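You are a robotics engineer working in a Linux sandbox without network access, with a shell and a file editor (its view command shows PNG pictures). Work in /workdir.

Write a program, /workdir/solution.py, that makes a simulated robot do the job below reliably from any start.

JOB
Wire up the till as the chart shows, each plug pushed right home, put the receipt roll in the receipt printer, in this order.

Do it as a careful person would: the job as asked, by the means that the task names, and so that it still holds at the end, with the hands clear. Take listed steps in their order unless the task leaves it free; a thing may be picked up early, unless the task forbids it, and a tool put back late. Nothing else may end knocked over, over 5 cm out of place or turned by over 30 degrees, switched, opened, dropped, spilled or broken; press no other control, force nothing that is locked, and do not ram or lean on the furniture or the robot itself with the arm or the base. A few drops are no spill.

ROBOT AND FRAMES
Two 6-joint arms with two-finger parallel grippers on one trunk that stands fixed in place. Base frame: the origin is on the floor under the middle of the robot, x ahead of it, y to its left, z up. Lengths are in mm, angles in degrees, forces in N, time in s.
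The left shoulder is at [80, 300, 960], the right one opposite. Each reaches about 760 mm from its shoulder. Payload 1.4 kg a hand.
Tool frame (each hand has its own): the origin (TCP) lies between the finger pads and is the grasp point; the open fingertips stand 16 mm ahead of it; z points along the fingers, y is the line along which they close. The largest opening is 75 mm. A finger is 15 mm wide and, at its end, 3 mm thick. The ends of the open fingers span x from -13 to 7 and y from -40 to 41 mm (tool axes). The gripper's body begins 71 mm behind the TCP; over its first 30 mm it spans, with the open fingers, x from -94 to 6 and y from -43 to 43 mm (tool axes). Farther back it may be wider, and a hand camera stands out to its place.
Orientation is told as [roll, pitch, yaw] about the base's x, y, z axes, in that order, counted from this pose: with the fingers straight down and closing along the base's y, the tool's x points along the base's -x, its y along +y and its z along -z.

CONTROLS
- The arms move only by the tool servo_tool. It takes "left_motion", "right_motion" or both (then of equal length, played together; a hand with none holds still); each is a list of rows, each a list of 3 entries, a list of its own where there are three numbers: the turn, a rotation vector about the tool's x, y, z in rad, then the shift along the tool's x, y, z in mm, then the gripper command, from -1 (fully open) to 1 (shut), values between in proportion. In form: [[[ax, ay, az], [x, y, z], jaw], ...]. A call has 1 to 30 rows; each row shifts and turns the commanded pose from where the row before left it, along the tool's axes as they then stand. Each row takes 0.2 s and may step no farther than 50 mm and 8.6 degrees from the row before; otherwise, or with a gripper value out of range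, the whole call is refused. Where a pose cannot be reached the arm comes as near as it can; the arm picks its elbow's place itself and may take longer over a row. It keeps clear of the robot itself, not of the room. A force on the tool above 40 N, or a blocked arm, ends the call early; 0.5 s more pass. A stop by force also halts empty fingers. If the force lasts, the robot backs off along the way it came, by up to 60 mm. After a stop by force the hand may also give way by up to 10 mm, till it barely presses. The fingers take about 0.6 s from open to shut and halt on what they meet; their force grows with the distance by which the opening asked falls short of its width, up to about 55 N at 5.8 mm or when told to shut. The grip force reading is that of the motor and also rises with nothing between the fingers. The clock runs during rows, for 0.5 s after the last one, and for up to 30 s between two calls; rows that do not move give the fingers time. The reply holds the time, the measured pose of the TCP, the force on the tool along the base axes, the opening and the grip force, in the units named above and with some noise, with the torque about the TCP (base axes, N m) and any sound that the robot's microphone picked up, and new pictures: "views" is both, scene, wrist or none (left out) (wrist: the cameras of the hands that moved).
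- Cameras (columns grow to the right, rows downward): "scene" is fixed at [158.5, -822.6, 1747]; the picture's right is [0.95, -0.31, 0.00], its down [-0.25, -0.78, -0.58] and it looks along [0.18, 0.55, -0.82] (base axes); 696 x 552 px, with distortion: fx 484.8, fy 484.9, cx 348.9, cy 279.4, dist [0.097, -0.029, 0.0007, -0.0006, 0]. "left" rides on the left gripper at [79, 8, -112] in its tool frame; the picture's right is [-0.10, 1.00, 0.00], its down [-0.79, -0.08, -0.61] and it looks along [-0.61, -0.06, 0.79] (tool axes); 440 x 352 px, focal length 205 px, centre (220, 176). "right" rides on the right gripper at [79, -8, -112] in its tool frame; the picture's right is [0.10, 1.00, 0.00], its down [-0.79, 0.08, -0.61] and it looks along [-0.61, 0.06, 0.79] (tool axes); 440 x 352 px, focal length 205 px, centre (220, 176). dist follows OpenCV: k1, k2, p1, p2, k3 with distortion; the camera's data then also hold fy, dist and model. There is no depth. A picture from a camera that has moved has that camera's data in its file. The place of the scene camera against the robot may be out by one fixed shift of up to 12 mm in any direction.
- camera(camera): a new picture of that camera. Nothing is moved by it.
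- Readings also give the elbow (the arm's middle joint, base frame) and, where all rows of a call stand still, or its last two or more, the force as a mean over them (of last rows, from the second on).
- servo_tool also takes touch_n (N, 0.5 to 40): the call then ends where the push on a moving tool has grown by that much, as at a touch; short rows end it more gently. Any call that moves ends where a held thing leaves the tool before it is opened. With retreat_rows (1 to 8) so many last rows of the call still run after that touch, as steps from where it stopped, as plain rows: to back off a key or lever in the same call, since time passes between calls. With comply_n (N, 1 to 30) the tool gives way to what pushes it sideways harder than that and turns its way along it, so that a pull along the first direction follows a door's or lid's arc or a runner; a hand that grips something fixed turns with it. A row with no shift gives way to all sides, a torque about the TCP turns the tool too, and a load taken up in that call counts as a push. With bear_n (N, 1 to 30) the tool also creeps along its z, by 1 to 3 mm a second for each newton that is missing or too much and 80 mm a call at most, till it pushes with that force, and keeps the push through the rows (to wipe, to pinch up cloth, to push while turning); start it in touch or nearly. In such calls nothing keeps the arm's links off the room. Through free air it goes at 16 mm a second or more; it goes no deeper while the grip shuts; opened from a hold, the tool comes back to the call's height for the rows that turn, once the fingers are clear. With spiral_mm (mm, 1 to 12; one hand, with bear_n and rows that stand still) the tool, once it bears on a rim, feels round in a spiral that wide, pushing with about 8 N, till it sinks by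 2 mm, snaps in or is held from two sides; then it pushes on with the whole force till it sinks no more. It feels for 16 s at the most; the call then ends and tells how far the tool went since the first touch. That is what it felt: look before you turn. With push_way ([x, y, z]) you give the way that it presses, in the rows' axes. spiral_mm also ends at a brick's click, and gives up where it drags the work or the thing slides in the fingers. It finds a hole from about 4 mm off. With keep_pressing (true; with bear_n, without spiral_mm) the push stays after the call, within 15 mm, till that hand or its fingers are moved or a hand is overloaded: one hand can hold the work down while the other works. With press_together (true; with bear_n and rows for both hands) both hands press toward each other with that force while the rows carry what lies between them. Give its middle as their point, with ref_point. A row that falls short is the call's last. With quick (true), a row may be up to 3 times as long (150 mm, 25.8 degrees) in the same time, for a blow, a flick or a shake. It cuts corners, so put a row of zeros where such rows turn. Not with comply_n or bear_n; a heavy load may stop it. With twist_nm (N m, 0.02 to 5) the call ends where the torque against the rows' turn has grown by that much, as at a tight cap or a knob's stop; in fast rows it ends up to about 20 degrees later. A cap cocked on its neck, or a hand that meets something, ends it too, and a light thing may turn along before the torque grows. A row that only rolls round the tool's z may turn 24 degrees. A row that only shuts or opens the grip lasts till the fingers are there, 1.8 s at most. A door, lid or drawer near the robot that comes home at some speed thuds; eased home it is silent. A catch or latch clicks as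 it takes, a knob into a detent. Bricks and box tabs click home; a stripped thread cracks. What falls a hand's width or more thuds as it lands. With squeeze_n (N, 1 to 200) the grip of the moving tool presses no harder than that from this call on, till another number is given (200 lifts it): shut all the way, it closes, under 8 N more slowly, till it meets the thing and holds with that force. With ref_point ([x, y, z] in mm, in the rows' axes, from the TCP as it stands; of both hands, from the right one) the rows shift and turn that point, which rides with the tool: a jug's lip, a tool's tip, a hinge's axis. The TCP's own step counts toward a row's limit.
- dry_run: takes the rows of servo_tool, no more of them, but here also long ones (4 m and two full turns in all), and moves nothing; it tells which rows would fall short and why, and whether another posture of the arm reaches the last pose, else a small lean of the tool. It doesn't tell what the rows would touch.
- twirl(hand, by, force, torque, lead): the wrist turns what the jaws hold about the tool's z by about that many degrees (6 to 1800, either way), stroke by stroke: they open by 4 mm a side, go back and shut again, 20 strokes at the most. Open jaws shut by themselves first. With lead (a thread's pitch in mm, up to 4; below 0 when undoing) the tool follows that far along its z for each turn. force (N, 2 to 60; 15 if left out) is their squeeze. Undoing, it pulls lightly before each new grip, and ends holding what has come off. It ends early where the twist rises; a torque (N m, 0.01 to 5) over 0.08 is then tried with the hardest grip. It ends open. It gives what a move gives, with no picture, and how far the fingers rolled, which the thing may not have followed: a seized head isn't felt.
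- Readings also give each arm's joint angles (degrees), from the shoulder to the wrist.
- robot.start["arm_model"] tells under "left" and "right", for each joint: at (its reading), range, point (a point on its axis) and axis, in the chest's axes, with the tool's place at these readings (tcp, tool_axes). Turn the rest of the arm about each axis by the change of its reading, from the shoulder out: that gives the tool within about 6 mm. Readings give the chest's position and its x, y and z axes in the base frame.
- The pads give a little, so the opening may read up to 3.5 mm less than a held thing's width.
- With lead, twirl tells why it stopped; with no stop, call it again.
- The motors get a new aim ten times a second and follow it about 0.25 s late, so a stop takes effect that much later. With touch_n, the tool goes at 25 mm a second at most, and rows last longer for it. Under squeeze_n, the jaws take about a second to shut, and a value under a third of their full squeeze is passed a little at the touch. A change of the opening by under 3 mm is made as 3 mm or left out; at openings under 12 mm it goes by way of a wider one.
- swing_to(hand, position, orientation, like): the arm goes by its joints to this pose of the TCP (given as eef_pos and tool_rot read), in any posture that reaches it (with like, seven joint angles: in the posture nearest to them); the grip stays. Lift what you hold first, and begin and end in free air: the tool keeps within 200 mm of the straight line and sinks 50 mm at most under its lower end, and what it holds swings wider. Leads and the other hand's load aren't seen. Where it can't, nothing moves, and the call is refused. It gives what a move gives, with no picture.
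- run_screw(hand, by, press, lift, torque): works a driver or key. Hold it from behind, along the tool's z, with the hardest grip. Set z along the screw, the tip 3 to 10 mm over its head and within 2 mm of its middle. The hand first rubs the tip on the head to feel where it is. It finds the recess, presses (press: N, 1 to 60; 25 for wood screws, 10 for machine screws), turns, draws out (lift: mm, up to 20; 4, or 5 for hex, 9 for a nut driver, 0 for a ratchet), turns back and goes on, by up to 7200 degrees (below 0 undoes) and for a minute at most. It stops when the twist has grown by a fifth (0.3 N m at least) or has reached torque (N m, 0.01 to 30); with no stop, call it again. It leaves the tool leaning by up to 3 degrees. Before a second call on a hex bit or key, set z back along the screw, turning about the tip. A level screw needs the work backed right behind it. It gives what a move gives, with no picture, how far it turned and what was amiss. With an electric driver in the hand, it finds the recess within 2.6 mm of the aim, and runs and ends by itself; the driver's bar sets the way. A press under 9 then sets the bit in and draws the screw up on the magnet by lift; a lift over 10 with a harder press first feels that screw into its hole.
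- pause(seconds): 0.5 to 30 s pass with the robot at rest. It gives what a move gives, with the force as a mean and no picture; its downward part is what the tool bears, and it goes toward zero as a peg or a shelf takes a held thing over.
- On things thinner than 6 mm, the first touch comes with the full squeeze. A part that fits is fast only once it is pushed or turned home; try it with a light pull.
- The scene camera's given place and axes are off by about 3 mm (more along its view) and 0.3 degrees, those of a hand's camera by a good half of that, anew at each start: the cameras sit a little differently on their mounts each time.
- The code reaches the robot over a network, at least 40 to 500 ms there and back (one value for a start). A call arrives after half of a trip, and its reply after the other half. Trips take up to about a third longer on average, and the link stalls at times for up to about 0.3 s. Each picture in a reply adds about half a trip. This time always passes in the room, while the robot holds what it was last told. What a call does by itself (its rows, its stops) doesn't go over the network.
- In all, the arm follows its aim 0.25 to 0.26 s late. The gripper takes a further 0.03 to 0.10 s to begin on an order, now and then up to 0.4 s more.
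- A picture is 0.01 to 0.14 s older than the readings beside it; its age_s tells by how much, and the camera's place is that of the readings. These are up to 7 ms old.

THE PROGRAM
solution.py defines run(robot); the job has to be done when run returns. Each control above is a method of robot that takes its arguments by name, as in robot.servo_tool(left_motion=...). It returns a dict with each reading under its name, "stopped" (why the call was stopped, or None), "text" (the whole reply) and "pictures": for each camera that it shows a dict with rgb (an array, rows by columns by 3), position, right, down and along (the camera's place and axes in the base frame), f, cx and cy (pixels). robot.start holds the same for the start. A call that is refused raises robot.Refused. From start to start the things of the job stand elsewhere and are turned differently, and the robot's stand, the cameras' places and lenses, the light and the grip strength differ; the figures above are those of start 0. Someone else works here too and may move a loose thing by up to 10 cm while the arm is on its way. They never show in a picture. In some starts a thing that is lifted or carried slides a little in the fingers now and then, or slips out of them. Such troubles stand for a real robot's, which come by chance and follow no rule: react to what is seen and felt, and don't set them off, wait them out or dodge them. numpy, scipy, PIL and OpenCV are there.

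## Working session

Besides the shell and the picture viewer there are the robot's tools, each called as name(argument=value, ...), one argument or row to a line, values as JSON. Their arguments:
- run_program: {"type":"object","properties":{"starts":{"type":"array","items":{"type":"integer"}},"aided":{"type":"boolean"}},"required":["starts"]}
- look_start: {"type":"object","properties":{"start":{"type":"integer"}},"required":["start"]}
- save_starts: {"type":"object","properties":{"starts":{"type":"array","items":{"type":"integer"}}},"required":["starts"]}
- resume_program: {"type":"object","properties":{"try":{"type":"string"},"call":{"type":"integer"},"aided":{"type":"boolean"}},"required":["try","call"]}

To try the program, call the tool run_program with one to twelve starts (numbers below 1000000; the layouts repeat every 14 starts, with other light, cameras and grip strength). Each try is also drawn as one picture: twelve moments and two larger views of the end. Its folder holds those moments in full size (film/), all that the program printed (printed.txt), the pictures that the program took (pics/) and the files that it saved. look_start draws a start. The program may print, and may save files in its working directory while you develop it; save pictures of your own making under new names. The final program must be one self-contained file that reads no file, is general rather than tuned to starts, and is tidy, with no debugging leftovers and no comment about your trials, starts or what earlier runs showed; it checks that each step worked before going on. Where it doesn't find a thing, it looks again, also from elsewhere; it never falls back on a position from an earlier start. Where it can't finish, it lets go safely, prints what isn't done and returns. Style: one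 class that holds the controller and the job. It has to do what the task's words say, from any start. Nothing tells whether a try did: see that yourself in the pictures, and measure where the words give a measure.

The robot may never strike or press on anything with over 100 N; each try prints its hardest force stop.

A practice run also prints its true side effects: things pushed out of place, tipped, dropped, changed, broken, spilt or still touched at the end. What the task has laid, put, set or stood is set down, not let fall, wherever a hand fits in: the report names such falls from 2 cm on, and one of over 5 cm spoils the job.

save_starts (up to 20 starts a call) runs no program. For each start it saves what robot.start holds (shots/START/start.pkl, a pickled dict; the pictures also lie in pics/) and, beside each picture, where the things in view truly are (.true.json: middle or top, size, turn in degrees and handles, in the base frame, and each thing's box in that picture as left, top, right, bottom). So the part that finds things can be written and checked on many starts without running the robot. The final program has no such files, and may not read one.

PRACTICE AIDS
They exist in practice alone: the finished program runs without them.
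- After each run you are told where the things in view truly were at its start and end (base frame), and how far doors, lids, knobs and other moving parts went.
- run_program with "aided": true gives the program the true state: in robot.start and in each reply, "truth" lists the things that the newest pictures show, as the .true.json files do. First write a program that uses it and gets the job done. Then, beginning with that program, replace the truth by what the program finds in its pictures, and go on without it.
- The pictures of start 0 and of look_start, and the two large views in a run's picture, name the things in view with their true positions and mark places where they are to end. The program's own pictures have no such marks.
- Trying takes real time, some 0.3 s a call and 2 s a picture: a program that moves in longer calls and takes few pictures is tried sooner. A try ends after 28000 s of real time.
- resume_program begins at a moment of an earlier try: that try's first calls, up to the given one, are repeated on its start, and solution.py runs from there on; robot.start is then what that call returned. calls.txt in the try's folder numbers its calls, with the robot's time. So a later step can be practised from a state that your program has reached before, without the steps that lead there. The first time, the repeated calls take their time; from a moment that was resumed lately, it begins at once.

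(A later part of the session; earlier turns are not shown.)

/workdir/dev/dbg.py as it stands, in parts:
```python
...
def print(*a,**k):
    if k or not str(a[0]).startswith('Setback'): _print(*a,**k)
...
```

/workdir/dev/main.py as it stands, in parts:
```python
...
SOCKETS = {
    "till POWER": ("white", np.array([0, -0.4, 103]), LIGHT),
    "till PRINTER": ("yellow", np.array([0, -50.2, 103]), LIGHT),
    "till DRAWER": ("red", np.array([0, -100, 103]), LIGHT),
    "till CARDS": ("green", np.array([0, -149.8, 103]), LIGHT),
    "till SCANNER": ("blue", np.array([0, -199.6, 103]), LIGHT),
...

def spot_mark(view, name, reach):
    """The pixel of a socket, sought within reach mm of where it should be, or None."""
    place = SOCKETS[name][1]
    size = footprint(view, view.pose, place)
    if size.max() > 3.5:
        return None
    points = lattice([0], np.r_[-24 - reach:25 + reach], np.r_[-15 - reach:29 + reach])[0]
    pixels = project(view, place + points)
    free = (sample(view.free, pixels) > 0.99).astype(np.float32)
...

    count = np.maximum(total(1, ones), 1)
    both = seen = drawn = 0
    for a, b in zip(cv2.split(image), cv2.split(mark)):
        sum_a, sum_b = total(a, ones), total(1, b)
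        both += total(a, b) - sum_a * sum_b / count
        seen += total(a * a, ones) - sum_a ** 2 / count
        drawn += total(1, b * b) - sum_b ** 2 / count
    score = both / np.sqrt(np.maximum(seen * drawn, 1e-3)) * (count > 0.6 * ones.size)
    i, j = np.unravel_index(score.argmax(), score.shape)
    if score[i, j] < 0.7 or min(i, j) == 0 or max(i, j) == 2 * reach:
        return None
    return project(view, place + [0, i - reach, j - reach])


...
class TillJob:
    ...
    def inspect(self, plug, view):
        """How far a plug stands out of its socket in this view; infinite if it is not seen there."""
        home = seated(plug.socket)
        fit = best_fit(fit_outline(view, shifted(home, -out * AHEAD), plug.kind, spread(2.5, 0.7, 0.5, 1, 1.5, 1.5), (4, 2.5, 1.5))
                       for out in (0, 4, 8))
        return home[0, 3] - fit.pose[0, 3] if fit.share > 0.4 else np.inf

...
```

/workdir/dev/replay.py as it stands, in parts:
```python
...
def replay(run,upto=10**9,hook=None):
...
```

```bash
cd /workdir && cat src/e_core.py
```

```text
# ---------------------------------------------------------------- the robot and its job

JOINTS = [0, 1, 3, 4, 5, 6]  # the readings that belong to real joints
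SLACK = np.array([0.3, 1.05, 0.9, 0.85, 0.7, 0.68])  # degrees a joint trails its aim, through friction
STIFFNESS = np.array([80.0, 80.0, 80.0, 10.0, 10.0, 10.0])  # N m per rad
SPARE = np.array([[6, 6, 22, 6, 6, 6], [6, 6, 10, 6, 6, 6]])  # degrees that a planned posture keeps from the joints' limits
SIDE_PLAY = 1.5  # mm by which the hand swings on unread when an arm that reaches sideways pushes ahead
STILL = 4  # rows that let an arm come to rest
AHEAD, DOWN = np.array([1.0, 0, 0]), np.array([0, 0, -1.0])

ORDER = ["yellow", "white", "red", "green", "blue"]  # it keeps each low socket free of hanging leads until it has its plug
# The pushes that drive a plug home, in N: ever harder, and to one side or another to free it where it binds.
PUSHES = np.array([(8, 0, 0), (15, 0, 0), (21, 0, 0), (25, 0, -2), (28, 0, -4), (29, 0, 3), (30, 3, -1), (31, -3, -1)], float)
PUSHING_ELBOW, PICKING_ELBOW = 45, 38  # degrees that the elbow has to stay bent for a push, and for a grip
HANGING = 340.0  # the height of the top of a lead whose other end just clears the table
INSPECTIONS = (0, 25), (25, 25), (-25, 25), (45, 25), (-45, 40), (-30, 50), (-60, 40)  # yaw and tilt to look at a plug
HOME_WITHIN = 1.7  # mm that a plug may seem to stand out when it is right home
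PATIENCE = 15  # setbacks at one step before it is given up

# How the hand is turned against a thing, how much wider the fingers stand than it, and where on it they land.
Grip = namedtuple("Grip", "tilt lean skew room slide lift")

# Ways to hold a plug for a socket, as (tilt, lean, slide). A later group serves where the arm can use none before it:
# a very steep one for a socket close to the trunk, leaning ones for a socket far to the side.
HOLDS = [[*product((43, 48.5, 35), [0], (-3, -7, -10, 1)), (27, 0, -10), (27, 0, -13), (20, 0, -13)],
         [(14, 0, -15)],
         [*product((48.5, 55), (30, -30), (-3, -7))]]
BY_THE_CORD = -45  # the slide of a grip on the cord behind a plug


class Setback(Exception):
    """A step did not work."""


def loose_plug(colour, pose, share, fresh):
    """The record of a plug on the table: share tells how well it was seen, fresh that nothing has moved since."""
    return SimpleNamespace(kind=colour, pose=pose, share=share, fresh=fresh, socket=None, home=False)


def is_plain(grip):
    return abs(grip.lean) < 5


def fellow(socket):
    """The socket at the other end of this one's lead."""
    return next(name for name in SOCKETS if name != socket and SOCKETS[name][0] == SOCKETS[socket][0])


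def tool_reading(reply, name):
    return frame(reply[name + "_eef_pos"], euler(*reply[name + "_tool_rot"]) @ FINGERS_DOWN)


class TillJob:
    def __init__(self, robot):
        self.robot, self.reply = robot, robot.start
        self.pops = 0  # how often a plug was heard to come out unmeant, since they were last checked
        self.arms = [self.make_arm(name, first) for name, first in (("left", 6), ("right", 21))]
        self.take(robot.start)
        for arm in self.arms:
            arm.aim = arm.rest = arm.joints
        self.rough = self.till = np.eye(4)  # the till in the base frame: first guess and best estimate
        self.errors, self.fixes, self.fit = np.zeros(len(ERROR_SPREAD)), [], None
        self.order, self.plugs, self.roll, self.roll_loaded = list(ORDER), [], None, False
        self.setbacks, self.boldness, self.dice = Counter(), 0, np.random.default_rng(0)
        self.litter = {colour: np.zeros(TABLE_GRID.shape[:2], np.float32) for colour in PAINT}
        self.litter["edge"] = (TABLE_GRID[..., 0] < TABLE_FRONT + 2).astype(np.float32)  # a finger would catch on it

    def make_arm(self, name, first):
        start = self.robot.start
        model, chest = start["arm_model"][name], np.array(start["chest position"])
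        axes, limits = np.array(model["axis"])[JOINTS], np.array(model["range"])[JOINTS].T
        limits[0, 2] = max(limits[0, 2], 10)  # the elbow is never quite stretched
        arm = SimpleNamespace(
            name=name, side=1 if name == "left" else -1, axes=axes / np.linalg.norm(axes, axis=1)[:, None],
            points=np.array(model["point"])[JOINTS] + chest, zero=np.array(model["at"])[JOINTS],
            limits=limits, tool=frame(model["tcp"] + chest, Rotation.from_matrix(np.transpose(model["tool_axes"])).as_matrix()),
            joints=np.array(start[name + "_joint angles"])[JOINTS],
            errors=slice(first, first + 15), travel=0.0, opening=FULL_OPENING, width=FULL_OPENING, held=None,
            table=np.array([-0.2, 0.15]), ready=False, parked=False)
        arm.mount = inverse(tool_reading(start, name)) @ make_view(start["pictures"][name]).pose
        return arm

    def other(self, arm):
        return self.arms[arm is self.arms[0]]

    # ------------------------------------------------------------ where the hands truly are

    def model(self, arm, joints, drift=0):
        """The hand's and its camera's pose, and how the camera's changes with the errors and the joints."""
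        offsets, stand, mount = np.split(self.errors[arm.errors], [6, 9])
        tool, jacobian = forward(arm, joints + offsets + drift)
        hand = inverse(self.till) @ shifted(tool, stand)
        camera = hand @ nudged(arm.mount, mount)

        def at_camera(axes, pivot):
            change = np.kron(np.eye(2), axes)
            change[:3, 3:] = np.radians(np.cross(axes.T, camera[:3, 3] - pivot)).T
            return change

        by_joints = at_camera(self.till[:3, :3].T, hand[:3, 3]) @ jacobian
        by_errors = np.zeros((6, len(self.errors)))
        by_errors[:, :6] = -at_camera(self.till[:3, :3].T, 0)
        by_errors[:, arm.errors] = np.hstack([by_joints, -by_errors[:, :3], np.kron(np.eye(2), hand[:3, :3])])
        return hand, camera, by_errors, by_joints

    def likeness(self, arm, joints, travel):
        """Covariance of the joints' leftover error in this posture with that at each fix."""
        apart = np.linalg.norm([fix.joints - joints for fix in self.fixes], axis=1)
        since = np.abs([fix.travel - travel for fix in self.fixes])
        return ([fix.arm is arm for fix in self.fixes]
                * (DRIFT ** 2 * np.exp(-(apart / 50) ** 2 / 2) + PLAY ** 2 * np.exp(-since / 15)))

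    def calibrate(self):
        """Fit the till's place and the arms' errors to all camera poses measured so far."""
        self.fixes = self.fixes[-120:]
        likeness = np.kron([self.likeness(fix.arm, fix.joints, fix.travel) for fix in self.fixes], np.ones((6, 6)))
        for _ in range(3 if len(self.fixes) < 12 else 1):
            _, cameras, by_errors, by_joints = zip(*(self.model(fix.arm, fix.joints) for fix in self.fixes))
            misses = np.concatenate([difference(fix.pose, camera) for fix, camera in zip(self.fixes, cameras)])
            by_errors, by_joints = np.vstack(by_errors), np.vstack(by_joints)
            trust = np.linalg.inv((by_errors * ERROR_SPREAD ** 2) @ by_errors.T + likeness * (by_joints @ by_joints.T)
                                  + block_diag(*(fix.noise for fix in self.fixes)))
            weights = trust @ (misses + by_errors @ self.errors)
            self.errors = ERROR_SPREAD ** 2 * (weights @ by_errors)
            self.till = nudged(self.rough, self.errors[:6])
        self.fit = SimpleNamespace(by_errors=by_errors, by_joints=by_joints, trust=trust, weights=weights)

    def drift(self, arm, joints):
        if not self.fixes:
            return np.zeros(6)
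        travel = arm.travel + np.linalg.norm(joints - arm.joints)
        return np.repeat(self.likeness(arm, joints, travel), 6) * self.fit.weights @ self.fit.by_joints

    def hand(self, arm, joints=None):
        joints = arm.joints if joints is None else joints
        return self.model(arm, joints, self.drift(arm, joints))[0]

    def joints_for(self, arm, pose, near=None, spare=SPARE):
        """The joint readings at which the hand is truly at this pose, or None if it is out of reach."""
        offsets, stand, _ = np.split(self.errors[arm.errors], [6, 9])
        goal, (low, high) = shifted(self.till @ pose, -stand), arm.limits + np.multiply([[1], [-1]], spare)
        if near is None:
            wrist = carry(goal, [-43, 0, -240]) - arm.points[0]
            near = np.clip([-arm.side * np.degrees(np.arctan2(wrist[1], wrist[0])), 25, 90, 30, 90, 0] - offsets, low, high)
        joints, miss = solve_joints(arm, goal, near + offsets, offsets + [np.minimum(low, near - 1), np.maximum(high, near + 1)])
        return None if miss > 0.5 else joints - offsets - self.drift(arm, joints - offsets)

    def look(self, arm):
        """Take a picture with a hand's camera; the sockets in it improve the calibration."""
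        self.drive(arm, [], still=1, views="wrist")
        view = make_view(self.reply["pictures"][arm.name])
        view.hand, view.pose, by_errors, by_joints = self.model(arm, arm.joints, self.drift(arm, arm.joints))
        view.table = arm.table
        if arm.held and not arm.held.known:
            self.sight_held(view, arm.held)
        self.mask_gripper(view, arm)
        unmarked = view.free.copy()
        for thing in filter(None, self.plugs + [self.roll]):
            pose = view.pose @ thing.in_camera if thing is arm.held else thing.pose
            if carry(inverse(view.pose), pose[:3, 3])[2] > 60:
                for part in parts_of(thing.kind):
                    cover(view.free, project(view, carry(pose, part)), 1 if thing is arm.held else 2)
        covariance = ((by_errors * ERROR_SPREAD ** 2) @ by_errors.T + (DRIFT ** 2 + PLAY ** 2) * by_joints @ by_joints.T
                      + spread(0.3, 0.3, 0.3, 0.1, 0.1, 0.1))
        if self.fixes:
            shared = ((by_errors * ERROR_SPREAD ** 2) @ self.fit.by_errors.T
                      + by_joints @ self.fit.by_joints.T * np.repeat(self.likeness(arm, arm.joints, arm.travel), 6))
            covariance -= shared @ self.fit.trust @ shared.T
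        view.marks, pose, noise = track(view, covariance)
        if view.marks:
            self.fixes.append(SimpleNamespace(arm=arm, joints=arm.joints, travel=arm.travel, pose=pose, noise=noise))
            self.calibrate()
            view.hand, view.pose, _, _ = self.model(arm, arm.joints, self.drift(arm, arm.joints))
        view.free, view.mount = unmarked, inverse(view.hand) @ view.pose
        hue = table_hue(view)
        view.table = arm.table = arm.table if hue is None else hue
        return view

    @staticmethod
    def sight_held(view, thing):
        """Measure how a thing sits in the fingers, as the median of its last three sightings."""
        view.free[GRIPPER_ROW:] = 0
        loose = spread(4, 2, 4, 0.5, 0.5, 0.5) if thing.kind == "roll" else spread(1, 3, 3, 0.5, 5, 0.5)
        gripped = view.pose @ thing.gripped
        fit = best_fit(fit_outline(view, gripped @ frame(shift), thing.kind, loose, (6, 3, 2, 1.5), TINT_AT_SOCKETS)
                       for shift in ((0, 0, 0), (0, -3, 0), (0, 3, 0), (0, 0, -4), (0, 0, 4)))
        if fit.share > 0.4:
            thing.sightings.append(difference(inverse(gripped) @ fit.pose, np.eye(4)))
        if thing.sightings:
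            thing.in_camera = thing.gripped @ nudged(np.eye(4), np.median(thing.sightings[-3:], 0))

    @staticmethod
    def mask_gripper(view, arm):
        """Mask the fingers; a thing between them tells more closely where they are."""
        view.free[GRIPPER_ROW:] = 0
        middle, margin = ((arm.mount @ arm.held.in_camera)[1, 3], 2) if arm.held else (0, 5)
        for finger in finger_corners(arm.width):
            cover(view.free, project(view, finger + [0, middle, 0], arm.mount), margin)

    def in_hand(self, arm):
        """The pose of the held thing in the tool frame."""
        return nudged(arm.mount, self.errors[arm.errors][9:]) @ arm.held.in_camera

    # ------------------------------------------------------------ moving

    def take(self, reply):
        """Note the readings of a reply."""
        self.reply = reply
        self.pops += "heard: pop" in reply["text"]
        for arm in self.arms:
            rounded = np.array(reply[arm.name + "_joint angles"])[JOINTS]
            joints = solve_joints(arm, tool_reading(reply, arm.name), rounded)[0]
            arm.travel += max(0.0, np.linalg.norm(joints - arm.joints) - 0.15)
            arm.joints, arm.width = joints, reply[arm.name + "_width"]

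    def drive(self, arm, aims, still=STILL, **options):
        """Lead the joints' aims through these values; False if the robot stopped on the way."""
        jaw, rows, aims = 1 - 2 * arm.opening / FULL_OPENING, [], list(aims) or [arm.aim]
        pose = forward(arm, arm.aim)[0]
        for aim in aims + aims[-1:] * (still - 1):
            for step in between(pose, forward(arm, aim)[0], 45, 8):
                move, pose = inverse(pose) @ step, step
                rows.append([turn_vector(move[:3, :3]).tolist(), move[:3, 3].tolist(), jaw])
        arm.aim = aims[-1]
        for first in range(0, len(rows), 30):
            try:
                self.take(self.robot.servo_tool(**{arm.name + "_motion": rows[first:first + 30]}, **options))
            except self.robot.Refused as refusal:
                arm.aim = arm.joints
                raise Setback(f"a move was refused ({refusal})") from refusal
            if self.reply["stopped"] or "commanded pose" in self.reply["text"] or "out of reach" in self.reply["text"]:
                self.restart_aim(arm)
                break
        if arm.held and arm.width < arm.held.width - 4:
            raise Setback(f"the {arm.held.kind} slipped out of the fingers")
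        return arm.aim is aims[-1]

    def restart_aim(self, arm):
        """After a call that ended early, make the arm's aim the pose where it stands."""
        ending = self.reply
        if "commanded pose" not in ending["text"]:
            with suppress(self.robot.Refused):
                self.take(self.robot.swing_to(hand=arm.name, position=ending[arm.name + "_eef_pos"],
                                              orientation=ending[arm.name + "_tool_rot"], like=ending[arm.name + "_joint angles"]))
        arm.aim, self.reply = arm.joints, ending

    def follow(self, arm, poses, pace=30.0):
        """Move the hand through these poses at pace mm a row, leading each joint by its slack.

        Where a joint lands short, its aim is taken to lie a little short too."""
        pose, joints, lead, aims = self.hand(arm), arm.joints, np.clip(arm.aim - arm.joints, -SLACK, SLACK), []
        for goal in poses:
            for pose in between(pose, goal, pace, pace / 5):
                following = self.joints_for(arm, pose, joints, 1)
                if following is None or np.abs(following - joints).max() > 30:
                    raise Setback("a pose is out of reach")
                change, joints = following - joints, following
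                lead = np.where(abs(change) > 0.03, np.sign(change) * SLACK, lead)
                aims.append(joints + lead)
        if not self.drive(arm, aims):
            raise Setback(f"the arm was stopped ({self.reply['stopped'] or 'out of reach'})")
        arm.aim = arm.aim - 0.3 * np.clip(joints - arm.joints, -2, 2) * (abs(change) > 0.2)

    def joint_step(self, arm, joints, step):
        """The change of the joints that nudges the hand by a small step."""
        jacobian = forward(arm, joints)[1]
        step = np.kron(np.eye(2), self.till[:3, :3]) @ step
        return np.linalg.solve(jacobian.T @ jacobian + 1e-3 * np.eye(6), jacobian.T @ step)

    def give(self, arm, joints, force, point):
        """How far each joint's aim has to lead for a force on a point of the tool frame."""
        tool, jacobian = forward(arm, joints)
        force = self.till[:3, :3] @ force
        load = np.r_[np.degrees(force), np.cross(tool[:3, :3] @ point, force)]
        return np.degrees(load @ jacobian / 1000 / STIFFNESS)

    def stance(self, arm, goal, way):
        """The joints at a goal, and their change for each mm along way."""
        joints = self.joints_for(arm, goal, arm.joints, 1)
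        if joints is None:
            raise Setback("a pose is out of reach")
        return joints, self.joint_step(arm, joints, np.r_[way, 0, 0, 0])

    def settle(self, arm, goal, way, within, tries, beyond=0.0, force=0.0):
        """Run up to a pose along way, again and again, until the hand lands within so many mm of it.

        Every joint arrives from the same side each time. With beyond, the run is aimed so much farther,
        to end in touch, and then leans on with the force; only the miss across the way counts."""
        for _ in range(tries):
            joints, advance = self.stance(arm, shifted(goal, way * beyond), way)
            lead, back = np.copysign(SLACK, advance), np.copysign(np.maximum(abs(advance) * (7 + 1.5 * beyond), 0.2), advance)
            aims = [joints - back - 1.3 * lead] * 2 + [joints - back + 0.3 * lead]
            aims += [joints + lead - back * share for share in (0.75, 0.5, 0.25, 0, 0)]
            if force:
                lean = self.give(arm, joints, force * way, tip_of(arm.held.kind, self.in_hand(arm)))
                aims += [aims[-1] + lean / 2, aims[-1] + lean]
            if not self.drive(arm, aims):
                raise Setback(f"the arm was stopped ({self.reply['stopped'] or 'out of reach'})")
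            miss = difference(goal, self.hand(arm))
            if beyond:
                miss = np.r_[miss[:3] - way * (miss[:3] @ way), 0, 0, 0]
            arm.aim = arm.aim - 0.5 * np.clip(self.joint_step(arm, joints, miss), -2, 2)
            if np.linalg.norm(miss) < within:
                return

    def press(self, arm, goal, force):
        """Push toward a pose with a pulse of this force, keeping the soft wrist straight."""
        size = np.linalg.norm(force)
        joints, advance = self.stance(arm, goal, force / size)
        ramp = np.r_[min(2.5, size / 4):size:4.5] / size
        lean = self.give(arm, joints, force, tip_of(arm.held.kind, self.in_hand(arm)))
        self.drive(arm, joints + np.copysign(SLACK, advance) + np.outer(np.r_[ramp, 1, 1, 1, ramp[::-1]], lean))

    def set_jaws(self, arm, opening, **options):
        """Open or shut the fingers; a stop by force halts them, and then they are told again."""
        arm.opening = opening
        for _ in range(3):
            if self.drive(arm, [], still=6, **options):
                return

    # ------------------------------------------------------------ finding a way

    def obstacles(self, arm):
        """Boxes round what this arm's hand has to keep clear of."""
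        boxes = [box[:2] for box in DEVICES.values()] + BACKGROUND
        boxes += [SOCKETS[plug.socket][1] + np.array([(-42, -9, -7), (0, 9, 7)]) for plug in self.plugs if plug.socket]
        other = self.other(arm)
        bodies = [(carry(self.hand(other, other.rest), hand_balls(20)[:, :3]), 40)]
        if self.roll and self.roll is not arm.held:
            bodies.append((carry(self.roll.pose, parts_of("roll")[0]), 1))
        return np.array(boxes + [(points.min(0) - margin, points.max(0) + margin) for points, margin in bodies])

    def clearances(self, arm, poses, opening, load=np.zeros((0, 3)), boxes=None):
        """The distance of the hand and its load from the obstacles, at each of these poses."""
        balls = np.vstack([hand_balls(opening), np.c_[load, np.zeros(len(load))]])
        boxes = self.obstacles(arm) if boxes is None else boxes
        return np.array([ball_distance(pose, balls, boxes) for pose in poses])

    def reaches(self, arm, poses, joints=None, margin=25.0):
        """Whether the arm can pass through these poses, without a jump of its joints and with its links clear."""
        lows, highs = np.transpose([box[:2] for box in DEVICES.values()], (1, 0, 2))
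        other, balls = self.other(arm), hand_balls(25)
        resting = skeleton(other, other.rest)[1].reshape(-1, 1, 1, 3)
        for pose in poses:
            before, joints = joints, self.joints_for(arm, pose, joints)
            if joints is None or (before is not None and np.abs(joints - before).max() > 30):
                return False
            tool, links = skeleton(arm, joints)
            if (box_distance(carry(pose @ inverse(tool), links[2])[:, None], lows, highs).min() < WRIST_RADIUS
                    or ball_distance(tool, balls, TRUNK) < 11 + margin / 2.5
                    or np.linalg.norm(links - resting, axis=-1).min() < ARMS_APART + margin):
                return False
        return True

    def crossings(self, arm, start, goal):
        """Ways from one pose to another: straight, by way of an easy posture, and as the joints would go."""
        middle = (start[:3, 3] + goal[:3, 3]) / 2
        ways = [[start, goal], [start, frame(middle, hand_axes(self.bearing(arm, middle), 25)), goal]]
        ends = [self.joints_for(arm, start, arm.joints), self.joints_for(arm, goal)]
        if ends[0] is not None and ends[1] is not None:
            ways.append([start, *(self.hand(arm, joints) for joints in np.linspace(*ends, 7)[1:-1]), goal])
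        return ways

    def travel(self, arm, goal, height=150.0, pull=(0, 0, 0)):
        """Take the hand to a pose by a short free way that crosses at about this height or more.

        pull shifts the top of the first rise, so that a lead in the hand stays slack."""
        start, opening = self.hand(arm), max(arm.width, arm.opening)
        load = carry(self.in_hand(arm), np.vstack(parts_of(arm.held.kind))) if arm.held else np.zeros((0, 3))
        ends = self.clearances(arm, [start, goal], opening, load)
        ways = []
        for rise, back, share in product((0, 45, 90, -25), (1000, -70, -130), (1, 0)[:1 + np.any(pull)]):
            up, over = (shifted(pose, [min(0, back - pose[0, 3]), 0, max(0, height + rise - pose[2, 3])])
                        for pose in (shifted(start, np.multiply(pull, share)), goal))
            flat = [self.joints_for(arm, pose) is None for pose in (up, over)]  # at full stretch the hand cannot rise
            for crossing in self.crossings(arm, start if flat[0] else up, goal if flat[1] else over):
                stops = [start, *crossing, goal]
                way = [pose for a, b in zip(stops, stops[1:]) for pose in between(a, b, 30, 6)]
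                ways.append((len(way) + 10 * (1 - share) + 25 * (rise < 0) + 8 * (len(crossing) > 3) + 60 * sum(flat), way))
        boxes, rated = self.obstacles(arm), []
        for length, way in sorted(ways, key=lambda item: item[0]):
            if rated and length > min(rated)[0]:
                break
            apart = np.linalg.norm([[pose[:3, 3] - end[:3, 3] for end in (start, goal)] for pose in way], axis=2)
            wanted = np.minimum((ends - 2 + 0.1 * apart).min(1), 18)
            lack = (wanted - self.clearances(arm, way, opening, load, boxes)).max()
            if lack < 10 and self.reaches(arm, way, arm.joints, 0):
                rated.append((length + 4 * max(lack, 0), len(rated), way))
        if not rated:
            if start[2, 3] < 230 and not arm.held:
                self.follow(arm, [shifted(start, [-15, 0, 40])], 12)
            raise Setback("there is no free way")
        arm.parked = False
        self.follow(arm, min(rated)[2])

    def bearing(self, arm, point):
        """The direction of a point from the arm's shoulder."""
        way = point - carry(inverse(self.till), arm.points[0])
        return np.degrees(np.arctan2(way[1], way[0]))

    def park(self, arm):
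        """Draw an arm back to its own side."""
        for out in (580, 460, 380, 320, 260):
            pose = inverse(self.till) @ frame((280, arm.side * out, TABLE_HEIGHT + 200), FINGERS_DOWN)
            joints = self.joints_for(arm, pose)
            if not arm.parked and joints is not None and self.clearances(arm, [pose], 20)[0] > 20:
                self.travel(arm, pose, 170)
                arm.parked, arm.rest = True, joints

    def turn_to(self, arm):
        """Make room for this arm to work; if the other cannot go back, keep clear of it where it is."""
        other = self.other(arm)
        try:
            self.park(other)
        except Setback:
            other.rest = other.joints
```

```bash
cd /workdir && sed -n 205,263p src/f_job.py; cat dev/replay.py; cat dev/b3.sh
```

```text
        A lead that is fast at its other end twists the less, the straighter it runs."""
        rated, anchor = [], self.anchor(plug)
        xs = np.unique(np.clip(near[0, 3] + np.array([-100, -50, -25, 0, 25, 50, 100]), -195, -70))
        for x, aside, turning in product(xs, np.r_[-210:211:30], np.r_[-120:121:30]):
            place = lying(plug.kind, x, near[1, 3] + aside, heading(near) + turning)
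            cost = distance(place, near) / 10 + abs(turning) / 8
            if anchor is not None:
                way = carry(place, (-27, 0, 0)) - anchor
                if np.linalg.norm(way) > LEAD_LENGTH - 25:
                    continue
                cost += (LEAD_LENGTH - way @ place[:3, 0]) / (5 if on_side(plug.pose) else 15)
            cost += 150 * self.litter_at(plug, place, np.r_[-24:31:6], np.r_[-24:25:4]) + self.strain(place)
            cost += 40 * self.under_loop(place[:3, 3]) + max(0, TABLE_FRONT + 25 - carry(place, (-110, 0, 0))[0]) / 2
            rated.append((cost, place))
        return [place for _, place in sorted(rated, key=lambda item: item[0])]

    def landing(self, arm, kind, in_hand, place, roll):
        """The hand's pose that sets a plug down at a place with this roll, or None if the arm cannot do that."""
        hand, width = place @ frame(axes=euler(roll)) @ inverse(in_hand), PLUG[kind][1]
        corners = np.vstack([carry(in_hand, parts_of(kind)[0]), *finger_corners(width)])
        hand = shifted(hand, [0, 0, -carry(hand, corners)[:, 2].min()])
        way = [hand, shifted(hand, [0, 0, 25] - 30 * hand[:3, 2])]
        if (self.under_loop(carry(hand, (-10, 0, -90))) < 0.8 and self.clearances(arm, way, width + 4).min() > 2
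                and self.reaches(arm, way)):
            return hand

    def plan_shift(self, plug, socket):
        """How to move a plug to a place from where it can be taken for a socket: (arm, grip, place, roll), or None.

        A plug that lies on its side is set down tipped so far that it falls flat."""
        roll, rolls, tilts, height = roll_of(plug.pose), [0], (35, 20, 0), girth(plug.kind, plug.pose)[1]
        if on_side(plug.pose):
            roll, rolls, tilts = roll - np.copysign(90, roll), np.copysign([35, 145], roll), (0,)
        options = [(abs(grip.tilt - 20) / 10 + abs(grip.lean * np.cos(np.radians(grip.skew)) - 0.7 * roll) / 3
                    + abs((grip.skew + 90) % 180 - 90) / 5 + (22 - grip.room) / 5 + grip.lift / 2, grip)
                   for grip in map(Grip._make, product(tilts, (0, 10, -10, 18, -18, 26, -26, 34, -34),
                                                       (0, 20, -20, 180, 160, 200), (22, 12), (0,), (0, 0.55 * height)))]
        if not on_side(plug.pose):  # the cord may be in reach where the plug is not
            options += [(20 + abs(skew) / 5, Grip(tilt, 0, skew, 14, BY_THE_CORD, 0))
                        for tilt, skew in product((35, 50), (0, 20, -20))]
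        ways = sorted(((arm_cost + cost, arm, grip) for arm_cost, arm in self.arms_for(plug.pose[:3, 3])
                       for cost, grip in islice(self.grips(plug, plug.pose, arm, options), 12)), key=lambda way: way[0])
        for place in self.free_places(plug, plug.pose)[:250] if ways else []:
            for roll, (_, arm, grip) in product(rolls, ways):
                if self.landing(arm, plug.kind, clamped(grip_pose(plug.kind, plug.pose, grip), plug.pose), place, roll) is not None:
                    plan = self.plan_grip(plug, place, socket)
                    if plan and (self.boldness or is_plain(plan[2])):
                        return arm, grip, place, roll
                    break

    # ------------------------------------------------------------ taking and laying down

    def lose(self, plug):
        """Forget a plug that is not where it was, and look for it there."""
        self.plugs = [other for other in self.plugs if other is not plug]
        self.look_at(plug.pose[:3, 3])
        raise Setback(f"a {plug.kind} plug is not where it was")

"replay the looks of a run through the current main.py; yields (n, logged view dict, new view, arm, job)"
import sys; sys.path.insert(0,'/workdir/dev')
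from common import *
import main
from main import *
def replay(run,upto=10**9,hook=None):
    L=loadrun(run); j=TillJob.__new__(TillJob); j.robot=SimpleNamespace(start=L[0][2]); TillJob.__init__(j,j.robot)
    first=True; j.drive=lambda *a,**k:None; j.sight_held=lambda *a:None
    for k,d,r in L:
        if k!='view': continue
        if d['n']>upto: return
        if first:
            pics=L[0][2]['pictures']; vs=[make_view(pics[n]) for n in("left","right","scene")]
            for v,a in zip(vs,j.arms): j.mask_gripper(v,a)
            j.rough=j.till=rough_places(vs)[0]; first=False
        arm=[a for a in j.arms if a.name==d['arm']][0]; arm.joints,arm.travel,arm.width=d['joints'],d['travel'],d['width']; j.reply=r
        j.plugs=[SimpleNamespace(kind=a,pose=b,socket=c) for a,b,c in d['plugs']]; j.roll=None if d['roll'] is None else SimpleNamespace(kind='roll',pose=d['roll'])
        arm.held=None
        if d['held']:
            c=[p for p in j.plugs+[j.roll] if p and p.kind==d['held'][0] and not getattr(p,'socket',None)]
            arm.held=c[0] if len(c)==1 else SimpleNamespace(kind=d['held'][0],pose=np.eye(4),socket=None)
            if len(c)!=1: j.plugs.append(arm.held)
            arm.held.in_camera,arm.held.known=d['held'][1],True
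        before=j.hand(arm)
        if hook: hook(d['n'])
        v=j.look(arm); yield d,v,before,j
if __name__=='__main__':
    lo,hi=int(sys.argv[2]),int(sys.argv[3]); N=[0]
    sm=main.spot_mark
    def spy(view,name,reach):
        r=sm(view,name,reach)
        if r is not None and N[0]>=lo: print('   spot',name,reach,(r-project(view,SOCKETS[name][1])).round(1))
        return r
    main.spot_mark=spy
    for d,v,b,j in replay(sys.argv[1],hi,lambda n:N.__setitem__(0,n)):
        if d['n']>=lo: print(d['n'],d['arm'][0],'marks',d['marks'],v.marks,'corr',difference(v.hand,b)[:3].round(1),'vs log',difference(v.hand,d['hand'])[:3].round(1))
#!/bin/bash
# b3.sh run [width] [first] [last]: b2.sh without the clean steps
/workdir/dev/b2.sh $1 400 1 200 | grep -v -E "^ ?[0-9]+ [A-Za-z ]+: [lr] [a-z]+ \([^)]*\) +(\([^)]*\) )?w[0-9.]+ (LAY [^A-Z]*)?(<posture> )?HOME$" | sed -E 's/ : ([lr]) (yellow|white|red|green|blue)/ \1/; s/power supply/psu/; s/card reader/cr/; s/SHIFT /SH/g; s/ [5-9]\//\//g; s/the fingers //; s/\) 0( |$)/)\1/g; s/(NOSH )+/NOSH /g' | cut -c1-${2:-130} | sed -n "${3:-1},${4:-25}p"
```

```bash
cd /workdir && cat dev/dbg.py; cat build.sh; ls runs | tail -30
```

```text
# ======================================================== development only
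import pickle as _pk, time as _time, traceback as _tb
np.set_printoptions(precision=1,suppress=True,linewidth=220)
_LOG=[]; _F=open('dbg.txt','a',buffering=1); _N=[0]
def _s(a):
    if isinstance(a,(float,np.floating)): return '%.2f'%a
    if isinstance(a,np.ndarray): return '['+' '.join('%.1f'%x for x in a.ravel())+']'
    return str(a)
def say(*a): print('%4d'%_N[0],*map(_s,a),file=_F)
class Rec:
    def __init__(s,robot): s._r=robot; s.start=robot.start; s.Refused=robot.Refused; _LOG.append(('start',{},robot.start))
    def __getattr__(s,n):
        def f(**k):
            r=getattr(s._r,n)(**k); _N[0]+=1; _LOG.append((n,k,{a:b for a,b in r.items() if a!='pictures'}))
            extra=[l for l in r['text'].split('\n') if not l.startswith(('left_','right_','chest','time','stops so far','picture','{','left joints','right joints','head'))]
            if extra and n!='camera': say('!!',extra)
            return r
        return f
def pose6(T): return np.r_[T[:3,3],Rotation.from_matrix(T[:3,:3]).as_euler('xyz',degrees=True)].round(1)
def hand6(T): return pose6(T@frame(axes=FINGERS_DOWN))
def p3(T): return '(%.0f %.0f %.0f / %.0f)'%(*T[:3,3],heading(T))
def dump(): _pk.dump(_LOG,open('log.pkl','wb'))
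def wrap(name,before=None,after=None):
    old=getattr(TillJob,name)
    def f(self,*a,**k):
        x=before(self,*a,**k) if before else None; r=old(self,*a,**k)
        if after: after(self,r,x,*a,**k)
        return r
    setattr(TillJob,name,f)
def _after_look(self,v,before,arm,*a,**k):
    h=arm.held
    say('  look',arm.name[0],'marks',v.marks,hand6(v.hand),'corr',difference(v.hand,before)[:3],*(('held',_best[0],pose6(frame(axes=hand_axes(0,47))@self.in_hand(arm))) if h else ()))
    _LOG.append(('view',dict(arm=arm.name,n=_N[0],pose=v.pose,hand=v.hand,mount=v.mount,marks=v.marks,joints=arm.joints,width=arm.width,travel=arm.travel,till=self.till,nominal=arm.mount,table=v.table,
        fix=(self.fixes[-1].pose,self.fixes[-1].noise) if v.marks else None,held=h and (h.kind,h.in_camera,h.gripped),plugs=[(p.kind,p.pose,p.socket) for p in self.plugs],roll=self.roll and self.roll.pose),self.reply))
wrap('look',lambda s,arm,*a,**k:s.hand(arm),_after_look)
wrap('drive',lambda s,arm,*a,**k:(arm.joints,arm.aim),lambda s,r,x,arm,aims,*a,**k:_LOG.append(('drive',dict(n=_N[0],arm=arm.name,q0=x[0],a0=x[1],q=arm.joints,a=arm.aim,rows=len(aims)),None)))
def p4(T): return p3(T)+('R%.0f'%roll_of(T) if abs(roll_of(T))>3 else '')+('P%.0f'%np.degrees(-T[2,0]) if abs(T[2,0])>.06 else '')
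def g4(g): return '(t%g l%.0f k%g r%g s%g u%g)'%tuple(g)
wrap('note_table',None,lambda s,*a:say('  table',*['%s%s%.1f%s'%(p.kind[0],p4(p.pose),p.share,'' if p.fresh else '?') for p in s.plugs if not p.socket],'roll',s.roll and p3(s.roll.pose)))
_cur=[None]
wrap('attempt',lambda s,name,*a:_cur.__setitem__(0,name))
wrap('plan_shift',None,lambda s,r,*a:say('SHIFT',r and p3(r[2]),r and r[3]))
wrap('laying_way',None,lambda s,r,x,arm,so,place:r and say('LAY',p3(place),pose6(r[2]@s.in_hand(arm)).round().astype(int).tolist()[2:]))
def _state(s): _pk.dump({k:v for k,v in vars(s).items() if k not in('robot','reply')},open('state_%d.pkl'%_N[0],'wb'))
wrap('recover',lambda s,why:(_state(s),say('SETBACK',_cur[0],':',why,[a.width for a in s.arms])))
wrap('pick',lambda s,arm,plug,grip,**k:say('WORK',_cur[0],':',arm.name[0],plug.kind,p4(plug.pose),g4(grip)),lambda s,r,x,arm,thing,grip,**k:say('  picked w',arm.width,'prior',pose6(frame(axes=hand_axes(0,47))@s.in_hand(arm))))
_sock=[None]
def _nose(s,arm): return s.nose(arm)-SOCKETS[_sock[0]][1]
wrap('push_home',lambda s,arm,socket,*a:(_sock.__setitem__(0,socket),say('  aligned',_nose(s,arm))),lambda s,r,x,arm,socket,*a:say('HOME' if r and [p for p in s.plugs if p.socket==socket and p.home] else 'STUCK MISSED' if r else 'MISSED',socket))
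wrap('press',None,lambda s,r,x,arm,goal,force:say('  press',int(force[0]),_nose(s,arm)) if arm.held and _sock[0] else 0)
_fo=fit_outline; _best=[0]
def best_fit(fits):
    r=max(fits,key=lambda f:f.share); _best[0]=r.share; return r
wrap('inspect',None,lambda s,r,x,plug,view:say('  out',plug.socket,r,_best[0]))
def run(robot):
    j=TillJob(Rec(robot)); t=_time.time()
    try: (experiment if 'experiment' in globals() else TillJob.run)(j)
    except BaseException: say(_tb.format_exc()); raise
    finally: say('END',j.reply['time'],'real %.0f'%(_time.time()-t),'cpu %.0f'%_time.process_time(),{k:int(v) for k,v in j.setbacks.items() if v>=1}); dump()
wrap('check_bay',None,lambda s,r,x:say('BAY ok',_best[0]))
wrap('take_roll',lambda s:say('WORK roll',p3(s.roll.pose)),lambda s,r,x:say('  picked w',r.width))
_print=print
def print(*a,**k):
    if k or not str(a[0]).startswith('Setback'): _print(*a,**k)
wrap('rake',lambda s,plug:say('RAKE',p4(plug.pose)))
wrap('reseat',lambda s,plug:say('!! reseat'))
#!/bin/bash
# build.sh [extra dev file]: src/*.py -> dev/main.py ; solution.py = main + dbg + extra ; "final" = main only
cd /workdir; cat src/*.py > dev/main.py
if [ "$1" = final ]; then cp dev/main.py solution.py; else cat dev/main.py dev/dbg.py dev/$1 > solution.py; fi
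python -m py_compile solution.py
035_start51
035_start9
036_start196
036_start197
036_start198
036_start199
036_start200
036_start201
036_start202
036_start203
036_start204
036_start206
036_start207
036_start209
037_start196
037_start209
038_start198
038_start209
039_start210
039_start211
039_start212
039_start213
039_start214
039_start215
039_start216
039_start218
039_start220
039_start221
039_start222
039_start223
```

```bash
cd /workdir && export OMP_NUM_THREADS=1 && ./build.sh none.py && cd dev && time python replay.py 039_start210 95 135 2>&1 | head -50
```

```text
   spot till POWER 14 [1.3 0.7]
   spot till PRINTER 14 [7.  1.2]
   spot till DRAWER 14 [0.5 0.7]
   spot till CARDS 14 [0.7 0.1]
   spot till SCANNER 14 [0.8 0.1]
   spot power supply 14 [0.8 1. ]
   spot cash drawer 14 [1.3 0.1]
96 r marks 7 7 corr [-0.2 -1.2 -0.7] vs log [0. 0. 0.]
99 l marks 0 0 corr [0. 0. 0.] vs log [0. 0. 0.]
102 l marks 0 0 corr [0. 0. 0.] vs log [0. 0. 0.]
   spot receipt printer 26 [10.1 -1.7]
111 l marks 1 1 corr [-0.9 -5.   0.7] vs log [0. 0. 0.]
   spot receipt printer 14 [ 3.2 -0.2]
114 l marks 1 1 corr [-0.3 -0.2 -0.2] vs log [0. 0. 0.]
   spot receipt printer 14 [ 4.4 -0.3]
116 l marks 1 1 corr [-0.2 -0.7 -0. ] vs log [0. 0. 0.]
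124 l marks 1 1 corr [-0.3  0.3 -0.4] vs log [0. 0. 0.]
   spot receipt printer 14 [ 4.3 -0.3]
127 l marks 1 1 corr [ 0.1 -0.6  0.4] vs log [0. 0. 0.]
   spot receipt printer 14 [ 3.3 -0.2]
129 l marks 1 1 corr [-0.1  0.  -0. ] vs log [0. 0. 0.]
real	0m7.065s
user	0m6.791s
sys	0m0.239s
```

```bash
cd /workdir && cat > dev/spot1.py <<'EOF'
import sys; sys.path.insert(0,'/workdir/dev')
from replay import *
import main, inspect, textwrap
src=inspect.getsource(main.spot_mark)
src=src[:src.index('    score = both')]+"    return both / np.sqrt(np.maximum(seen * drawn, 1e-3)), count/ones.size\n"
ns=dict(vars(main)); exec(src.replace('def spot_mark','def raw'),ns); raw=ns['raw']
rows=[]
tr=main.track
def spy(view,cov):
    r=tr(view,cov)
    if r[0]>=2:
        for name in SOCKETS:
            o=raw(view,name,14)
            if o is None: continue
            sc,ct=o; row=[]
            for th,strict in((.6,0),(.6,1),(.5,1),(.4,1),(.3,1)):
                el=(ct>th).astype(np.uint8); s=sc*el; i,j=np.unravel_index(s.argmax(),s.shape)
                inner=cv2.erode(el,np.ones((3,3),np.uint8),borderValue=0)
                ok=s[i,j]>=.7 and (inner[i,j] if strict else (min(i,j)>0 and max(i,j)<28))
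                row.append(np.hypot(i-14,j-14) if ok else -1)
            rows.append(row)
    return r
main.track=spy
for run in sys.argv[1:]:
    for _ in replay(run): pass
R=np.array(rows)
for k in range(R.shape[1]): print(k,'good',((R[:,k]>=0)&(R[:,k]<2.5)).sum(),'bad',(R[:,k]>=2.5).sum(),'very',(R[:,k]>=4).sum(),'none',(R[:,k]<0).sum())
EOF
export OMP_NUM_THREADS=1; cd dev; (time python spot1.py 039_start210 039_start211 039_start214 > /tmp/a.txt 2>&1 &  python spot1.py 039_start212 039_start218 039_start223 > /tmp/b.txt 2>&1; wait); head /tmp/a.txt /tmp/b.txt
```

```text
==> /tmp/a.txt <==
0 good 761 bad 60 very 48 none 1249
1 good 697 bad 11 very 10 none 1362
2 good 803 bad 13 very 12 none 1254
3 good 937 bad 25 very 16 none 1108
4 good 1088 bad 30 very 21 none 952

==> /tmp/b.txt <==
0 good 336 bad 47 very 43 none 775
1 good 298 bad 5 very 5 none 855
2 good 375 bad 11 very 9 none 772
3 good 458 bad 18 very 12 none 682
4 good 529 bad 25 very 18 none 604
real	1m37.446s
user	1m36.552s
sys	0m0.260s
```

```bash
cd /workdir && for r in runs/027_* runs/036_* runs/039_* runs/023_* runs/024_*; do grep -E "WORK|SETBACK|picked w" $r/dbg.txt | grep -B1 -A2 "fingers missed" | cut -c1-120 | sed "s|^|${r#runs/} |" | grep -v "^[^ ]* --" ; done | sed -E 's/prior.*//; s/the fingers //' | head -70
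```

```text
027_start185  109 WORK power supply : r white (-60 -236 9 / -123)R40P6 (t35 l-34 k160 r22 s0 u7.15)
027_start185  118 SETBACK power supply : missed a white plug [29.1, 0.0]
027_start185  122 WORK power supply : r white (-60 -244 7 / -110) (t20 l-10 k180 r22 s0 u0)
027_start185  130   picked w 12.00 
036_start196  256 WORK scanner : r blue (-24 -456 6 / -89) (t0 l18 k0 r12 s0 u0)
036_start196  267 SETBACK scanner : missed a blue plug [25.9, 0.0]
036_start196  273 SETBACK scanner : no blue plug is within reach [25.9, 2.1]
036_start196  275 SETBACK scanner : no blue plug is within reach [25.9, 2.1]
036_start199  229 WORK power supply : r white (-28 -146 6 / -49) (t0 l-26 k160 r12 s0 u0)
036_start199  241 SETBACK power supply : missed a white plug [2.2, 0.0]
036_start199  245 WORK power supply : l white (-20 -139 7 / -44) (t48.5 l9 k0 r12 s-10 u0)
036_start199  255   picked w 11.90 
036_start209   21 WORK receipt printer : l yellow (-27 -143 7 / -89) (t35 l18 k20 r12 s0 u0)
036_start209   33 SETBACK receipt printer : missed a yellow plug [0.0, 3.6]
036_start209   38 WORK receipt printer : l yellow (-23 204 6 / 88) (t0 l26 k200 r12 s0 u0)
036_start209   48 SETBACK receipt printer : missed a yellow plug [0.0, 3.6]
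036_start209   52 SETBACK receipt printer : no yellow plug is within reach [2.0, 3.6]
036_start209   54 SETBACK receipt printer : no yellow plug is within reach [2.0, 3.6]
036_start209  164 WORK till DRAWER : r red (-134 -449 7 / -90) (t43 l0 k0 r22 s1 u0)
036_start209  171 SETBACK till DRAWER : missed a red plug [25.9, 19.2]
036_start209  175 WORK till DRAWER : r red (-136 -447 7 / -94) (t20 l0 k0 r22 s0 u7.7)
036_start209  183   picked w 15.00 
039_start215  144 WORK till POWER : l white (-179 230 7 / -165) (t0 l0 k180 r22 s0 u0)
039_start215  153 SETBACK till POWER : missed a white plug [3.2, 4.1]
039_start215  155 WORK till POWER : l white (-16 235 30 / 0) (t48.5 l0 k0 r22 s-3 u0)
039_start215  163   picked w 11.90 
039_start215  186 WORK till POWER : l white (-230 16 6 / -95) (t43 l0 k0 r22 s-10 u0)
039_start215  194 SETBACK till POWER : missed a white plug [15.7, 4.1]
039_start215  199 WORK till POWER : l white (-228 15 7 / -98) (t43 l0 k0 r22 s-7 u0)
039_start215  205 SETBACK till POWER : a white plug is not where it was [34.8, 4.1]
039_start216  209 WORK card reader : r green (-125 -420 6 / -89) (t43 l0 k0 r22 s1 u0)
039_start216  216 SETBACK card reader : missed a green plug [25.8, 18.5]
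039_start216  220 WORK card reader : r green (-128 -420 6 / -89) (t43 l0 k-12 r22 s-3 u0)
039_start216  227 SETBACK card reader : missed a green plug [25.8, 18.5]
039_start216  231 WORK card reader : r green (-132 -421 6 / -93) (t43 l0 k0 r22 s-7 u0)
039_start216  238 SETBACK card reader : missed a green plug [25.8, 18.5]
039_start216  242 WORK card reader : r green (-136 -422 6 / -92) (t43 l0 k-12 r22 s-3 u0)
039_start216  249 SETBACK card reader : missed a green plug [25.8, 18.8]
039_start216  253 WORK card reader : r green (-141 -422 6 / -97) (t48.5 l0 k0 r22 s-3 u0)
039_start216  260 SETBACK card reader : missed a green plug [25.8, 19.3]
039_start216  264 WORK card reader : r green (-146 -422 6 / -97) (t43 l0 k0 r22 s-7 u0)
039_start216  271 SETBACK card reader : missed a green plug [25.8, 18.5]
039_start216  275 WORK card reader : r green (-150 -422 6 / -96) (t43 l0 k0 r22 s-3 u0)
039_start216  285   picked w 16.00 
023_start155   57 WORK till PRINTER : l yellow (-53 382 5 / 48) (t20 l-26 k20 r22 s0 u0)
023_start155   66 SETBACK till PRINTER : missed a yellow plug [0.0, 38.4]
023_start155   70 WORK till PRINTER : l yellow (-60 381 4 / 56) (t20 l-26 k20 r12 s0 u0)
023_start155   72 SETBACK till PRINTER : a yellow plug has moved [28.1, 38.4]
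023_start159  115 WORK till POWER : l white (-227 1 7 / -103) (t43 l0 k12 r22 s-3 u0)
023_start159  124 SETBACK till POWER : missed a white plug [20.8, 3.9]
023_start159  129 WORK till POWER : l white (-226 3 7 / -102) (t43 l0 k0 r22 s-3 u0)
023_start159  135 SETBACK till POWER : a white plug is not where it was [34.6, 3.9]
023_start159  135 WORK till POWER : l white (-226 4 7 / -102) (t43 l0 k12 r22 s-3 u0)
023_start159  143 SETBACK till POWER : missed a white plug [18.2, 3.9]
023_start159  148 WORK till POWER : l white (-226 4 7 / -102) (t43 l0 k0 r22 s-3 u0)
023_start159  156 SETBACK till POWER : missed a white plug [22.6, 3.9]
023_start159  161 WORK till POWER : l white (-225 4 7 / -102) (t43 l0 k0 r12 s-3 u0)
023_start159  171   picked w 12.00 
023_start162   52 WORK till PRINTER : l yellow (-210 380 7 / 101) (t20 l0 k0 r22 s0 u7.7)
023_start162   59 SETBACK till PRINTER : missed a yellow plug [21.2, 3.2]
023_start162   63 WORK till PRINTER : l yellow (-211 376 6 / 100) (t20 l0 k0 r22 s0 u7.7)
023_start162   72 SETBACK till PRINTER : missed a yellow plug [28.3, 3.2]
023_start162   76 WORK till PRINTER : l yellow (-217 369 7 / 100) (t20 l0 k-20 r22 s0 u7.7)
023_start162   85 SETBACK till PRINTER : missed a yellow plug [25.6, 3.2]
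023_start162   89 WORK till PRINTER : l yellow (-212 370 7 / 95) (t43 l0 k0 r12 s-3 u0)
023_start162   99 SETBACK till PRINTER : missed a yellow plug [18.6, 3.2]
023_start162  103 WORK till PRINTER : l yellow (-218 370 7 / 102) (t43 l0 k-12 r12 s1 u0)
023_start162  114   picked w 14.70 
023_start162  123 WORK till PRINTER : l yellow (-16 130 40 / 0) (t43 l0 k-12 r22 s-3 u0)
023_start162  131 SETBACK till PRINTER : missed a yellow plug [18.6, 3.2]
```

```bash
cd /workdir && grep -E "WORK|SETBACK|SHIFT|LAY|HOME" runs/039_start216/dbg.txt | awk '$1>290' | cut -c1-120 | head -60
```

```text
 315 HOME card reader
 317 WORK till CARDS : r green (-147 -555 6 / -73) (t43 l0 k0 r22 s-3 u0)
 339 HOME till CARDS
 341 WORK scanner : r blue (-111 -498 6 / -56) (t48.5 l0 k0 r22 s-3 u0)
 343 SETBACK scanner : a blue plug lies tipped [25.8, 38.6]
 343 SHIFT (-113 -497 6 / -56) -35.00
 343 WORK scanner : r blue (-113 -497 9 / -56)R-90 (t0 l0 k0 r12 s0 u0)
 357 WORK scanner : r blue (-105 -498 6 / -58) (t43 l0 k0 r22 s-7 u0)
 359 SETBACK scanner : a blue plug lies tipped [25.8, 39.2]
 359 SHIFT (-108 -502 6 / -58) 145.00
 359 WORK scanner : r blue (-108 -502 8 / -58)R74 (t0 l-10 k0 r12 s0 u0)
 376 WORK scanner : r blue (-117 -508 6 / -79) (t43 l0 k12 r22 s-7 u0)
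 384 LAY (-135 -666 6 / -70) [421, 0, -40, 0]
 404 HOME scanner
 406 WORK till SCANNER : r blue (-145 -656 6 / -68) (t43 l0 k0 r22 s-3 u0)
 408 SETBACK till SCANNER : a blue plug lies tipped [25.8, 38.6]
 408 SHIFT (-147 -692 6 / -99) 145.00
 408 WORK till SCANNER : r blue (-147 -662 9 / -69)R88 (t0 l10 k-20 r22 s0 u0)
 424 WORK till SCANNER : r blue (-130 -690 6 / -92) (t48.5 l0 k0 r22 s-3 u0)
 426 SETBACK till SCANNER : a blue plug lies tipped [25.8, 39.2]
 426 SHIFT (-137 -694 6 / -93) 145.00
 426 WORK till SCANNER : r blue (-137 -694 10 / -93)R89 (t0 l18 k0 r22 s0 u0)
 442 SETBACK till SCANNER : a finger landed on a blue plug [25.8, 33.3]
 446 WORK till SCANNER : r blue (-134 -690 6 / -91) (t43 l0 k0 r12 s-3 u0)
 448 SETBACK till SCANNER : a blue plug lies tipped [25.8, 29.4]
 448 WORK till SCANNER : r blue (-16 -415 40 / 0) (t48.5 l0 k0 r22 s-3 u0)
 462 LAY (-135 -666 6 / -70) [421, 0, -40, 0]
 478 HOME scanner
 480 WORK till SCANNER : r blue (-136 -663 6 / -68) (t43 l0 k-12 r22 s-3 u0)
 482 SETBACK till SCANNER : a blue plug lies tipped [25.8, 39.2]
 482 SHIFT (-137 -698 6 / -103) 35.00
 482 WORK till SCANNER : r blue (-137 -668 9 / -73)R66 (t0 l34 k0 r12 s0 u0)
 484 SETBACK till SCANNER : a blue plug lies tipped [25.8, 23.0]
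 484 SHIFT (-138 -696 6 / -98) 145.00
 484 WORK till SCANNER : r blue (-138 -666 9 / -68)R89 (t0 l26 k-20 r12 s0 u0)
 508 WORK till SCANNER : r blue (-121 -693 6 / -98) (t43 l0 k0 r22 s-3 u0)
 510 SETBACK till SCANNER : a blue plug lies tipped [25.8, 39.2]
 510 WORK till SCANNER : r blue (-16 -415 40 / 0) (t48.5 l0 k0 r22 s-7 u0)
 522 LAY (-135 -666 6 / -70) [421, 0, -40, 0]
 553 HOME scanner
 555 WORK till SCANNER : r blue (-132 -663 5 / -63) (t43 l0 k12 r12 s-3 u0)
 566 SETBACK till SCANNER : a blue plug lies on another face than it seemed to [25.8, 9.8]
 568 SHIFT None None
 568 WORK till SCANNER : r blue (-16 -415 40 / 0) (t43 l0 k0 r22 s-10 u0)
 581 LAY (-135 -666 6 / -70) [421, 0, -40, 0]
 598 HOME scanner
 600 WORK till SCANNER : r blue (-118 -659 6 / -59) (t48.5 l0 k12 r22 s-3 u0)
 602 SETBACK till SCANNER : a blue plug has moved [25.8, 39.2]
```

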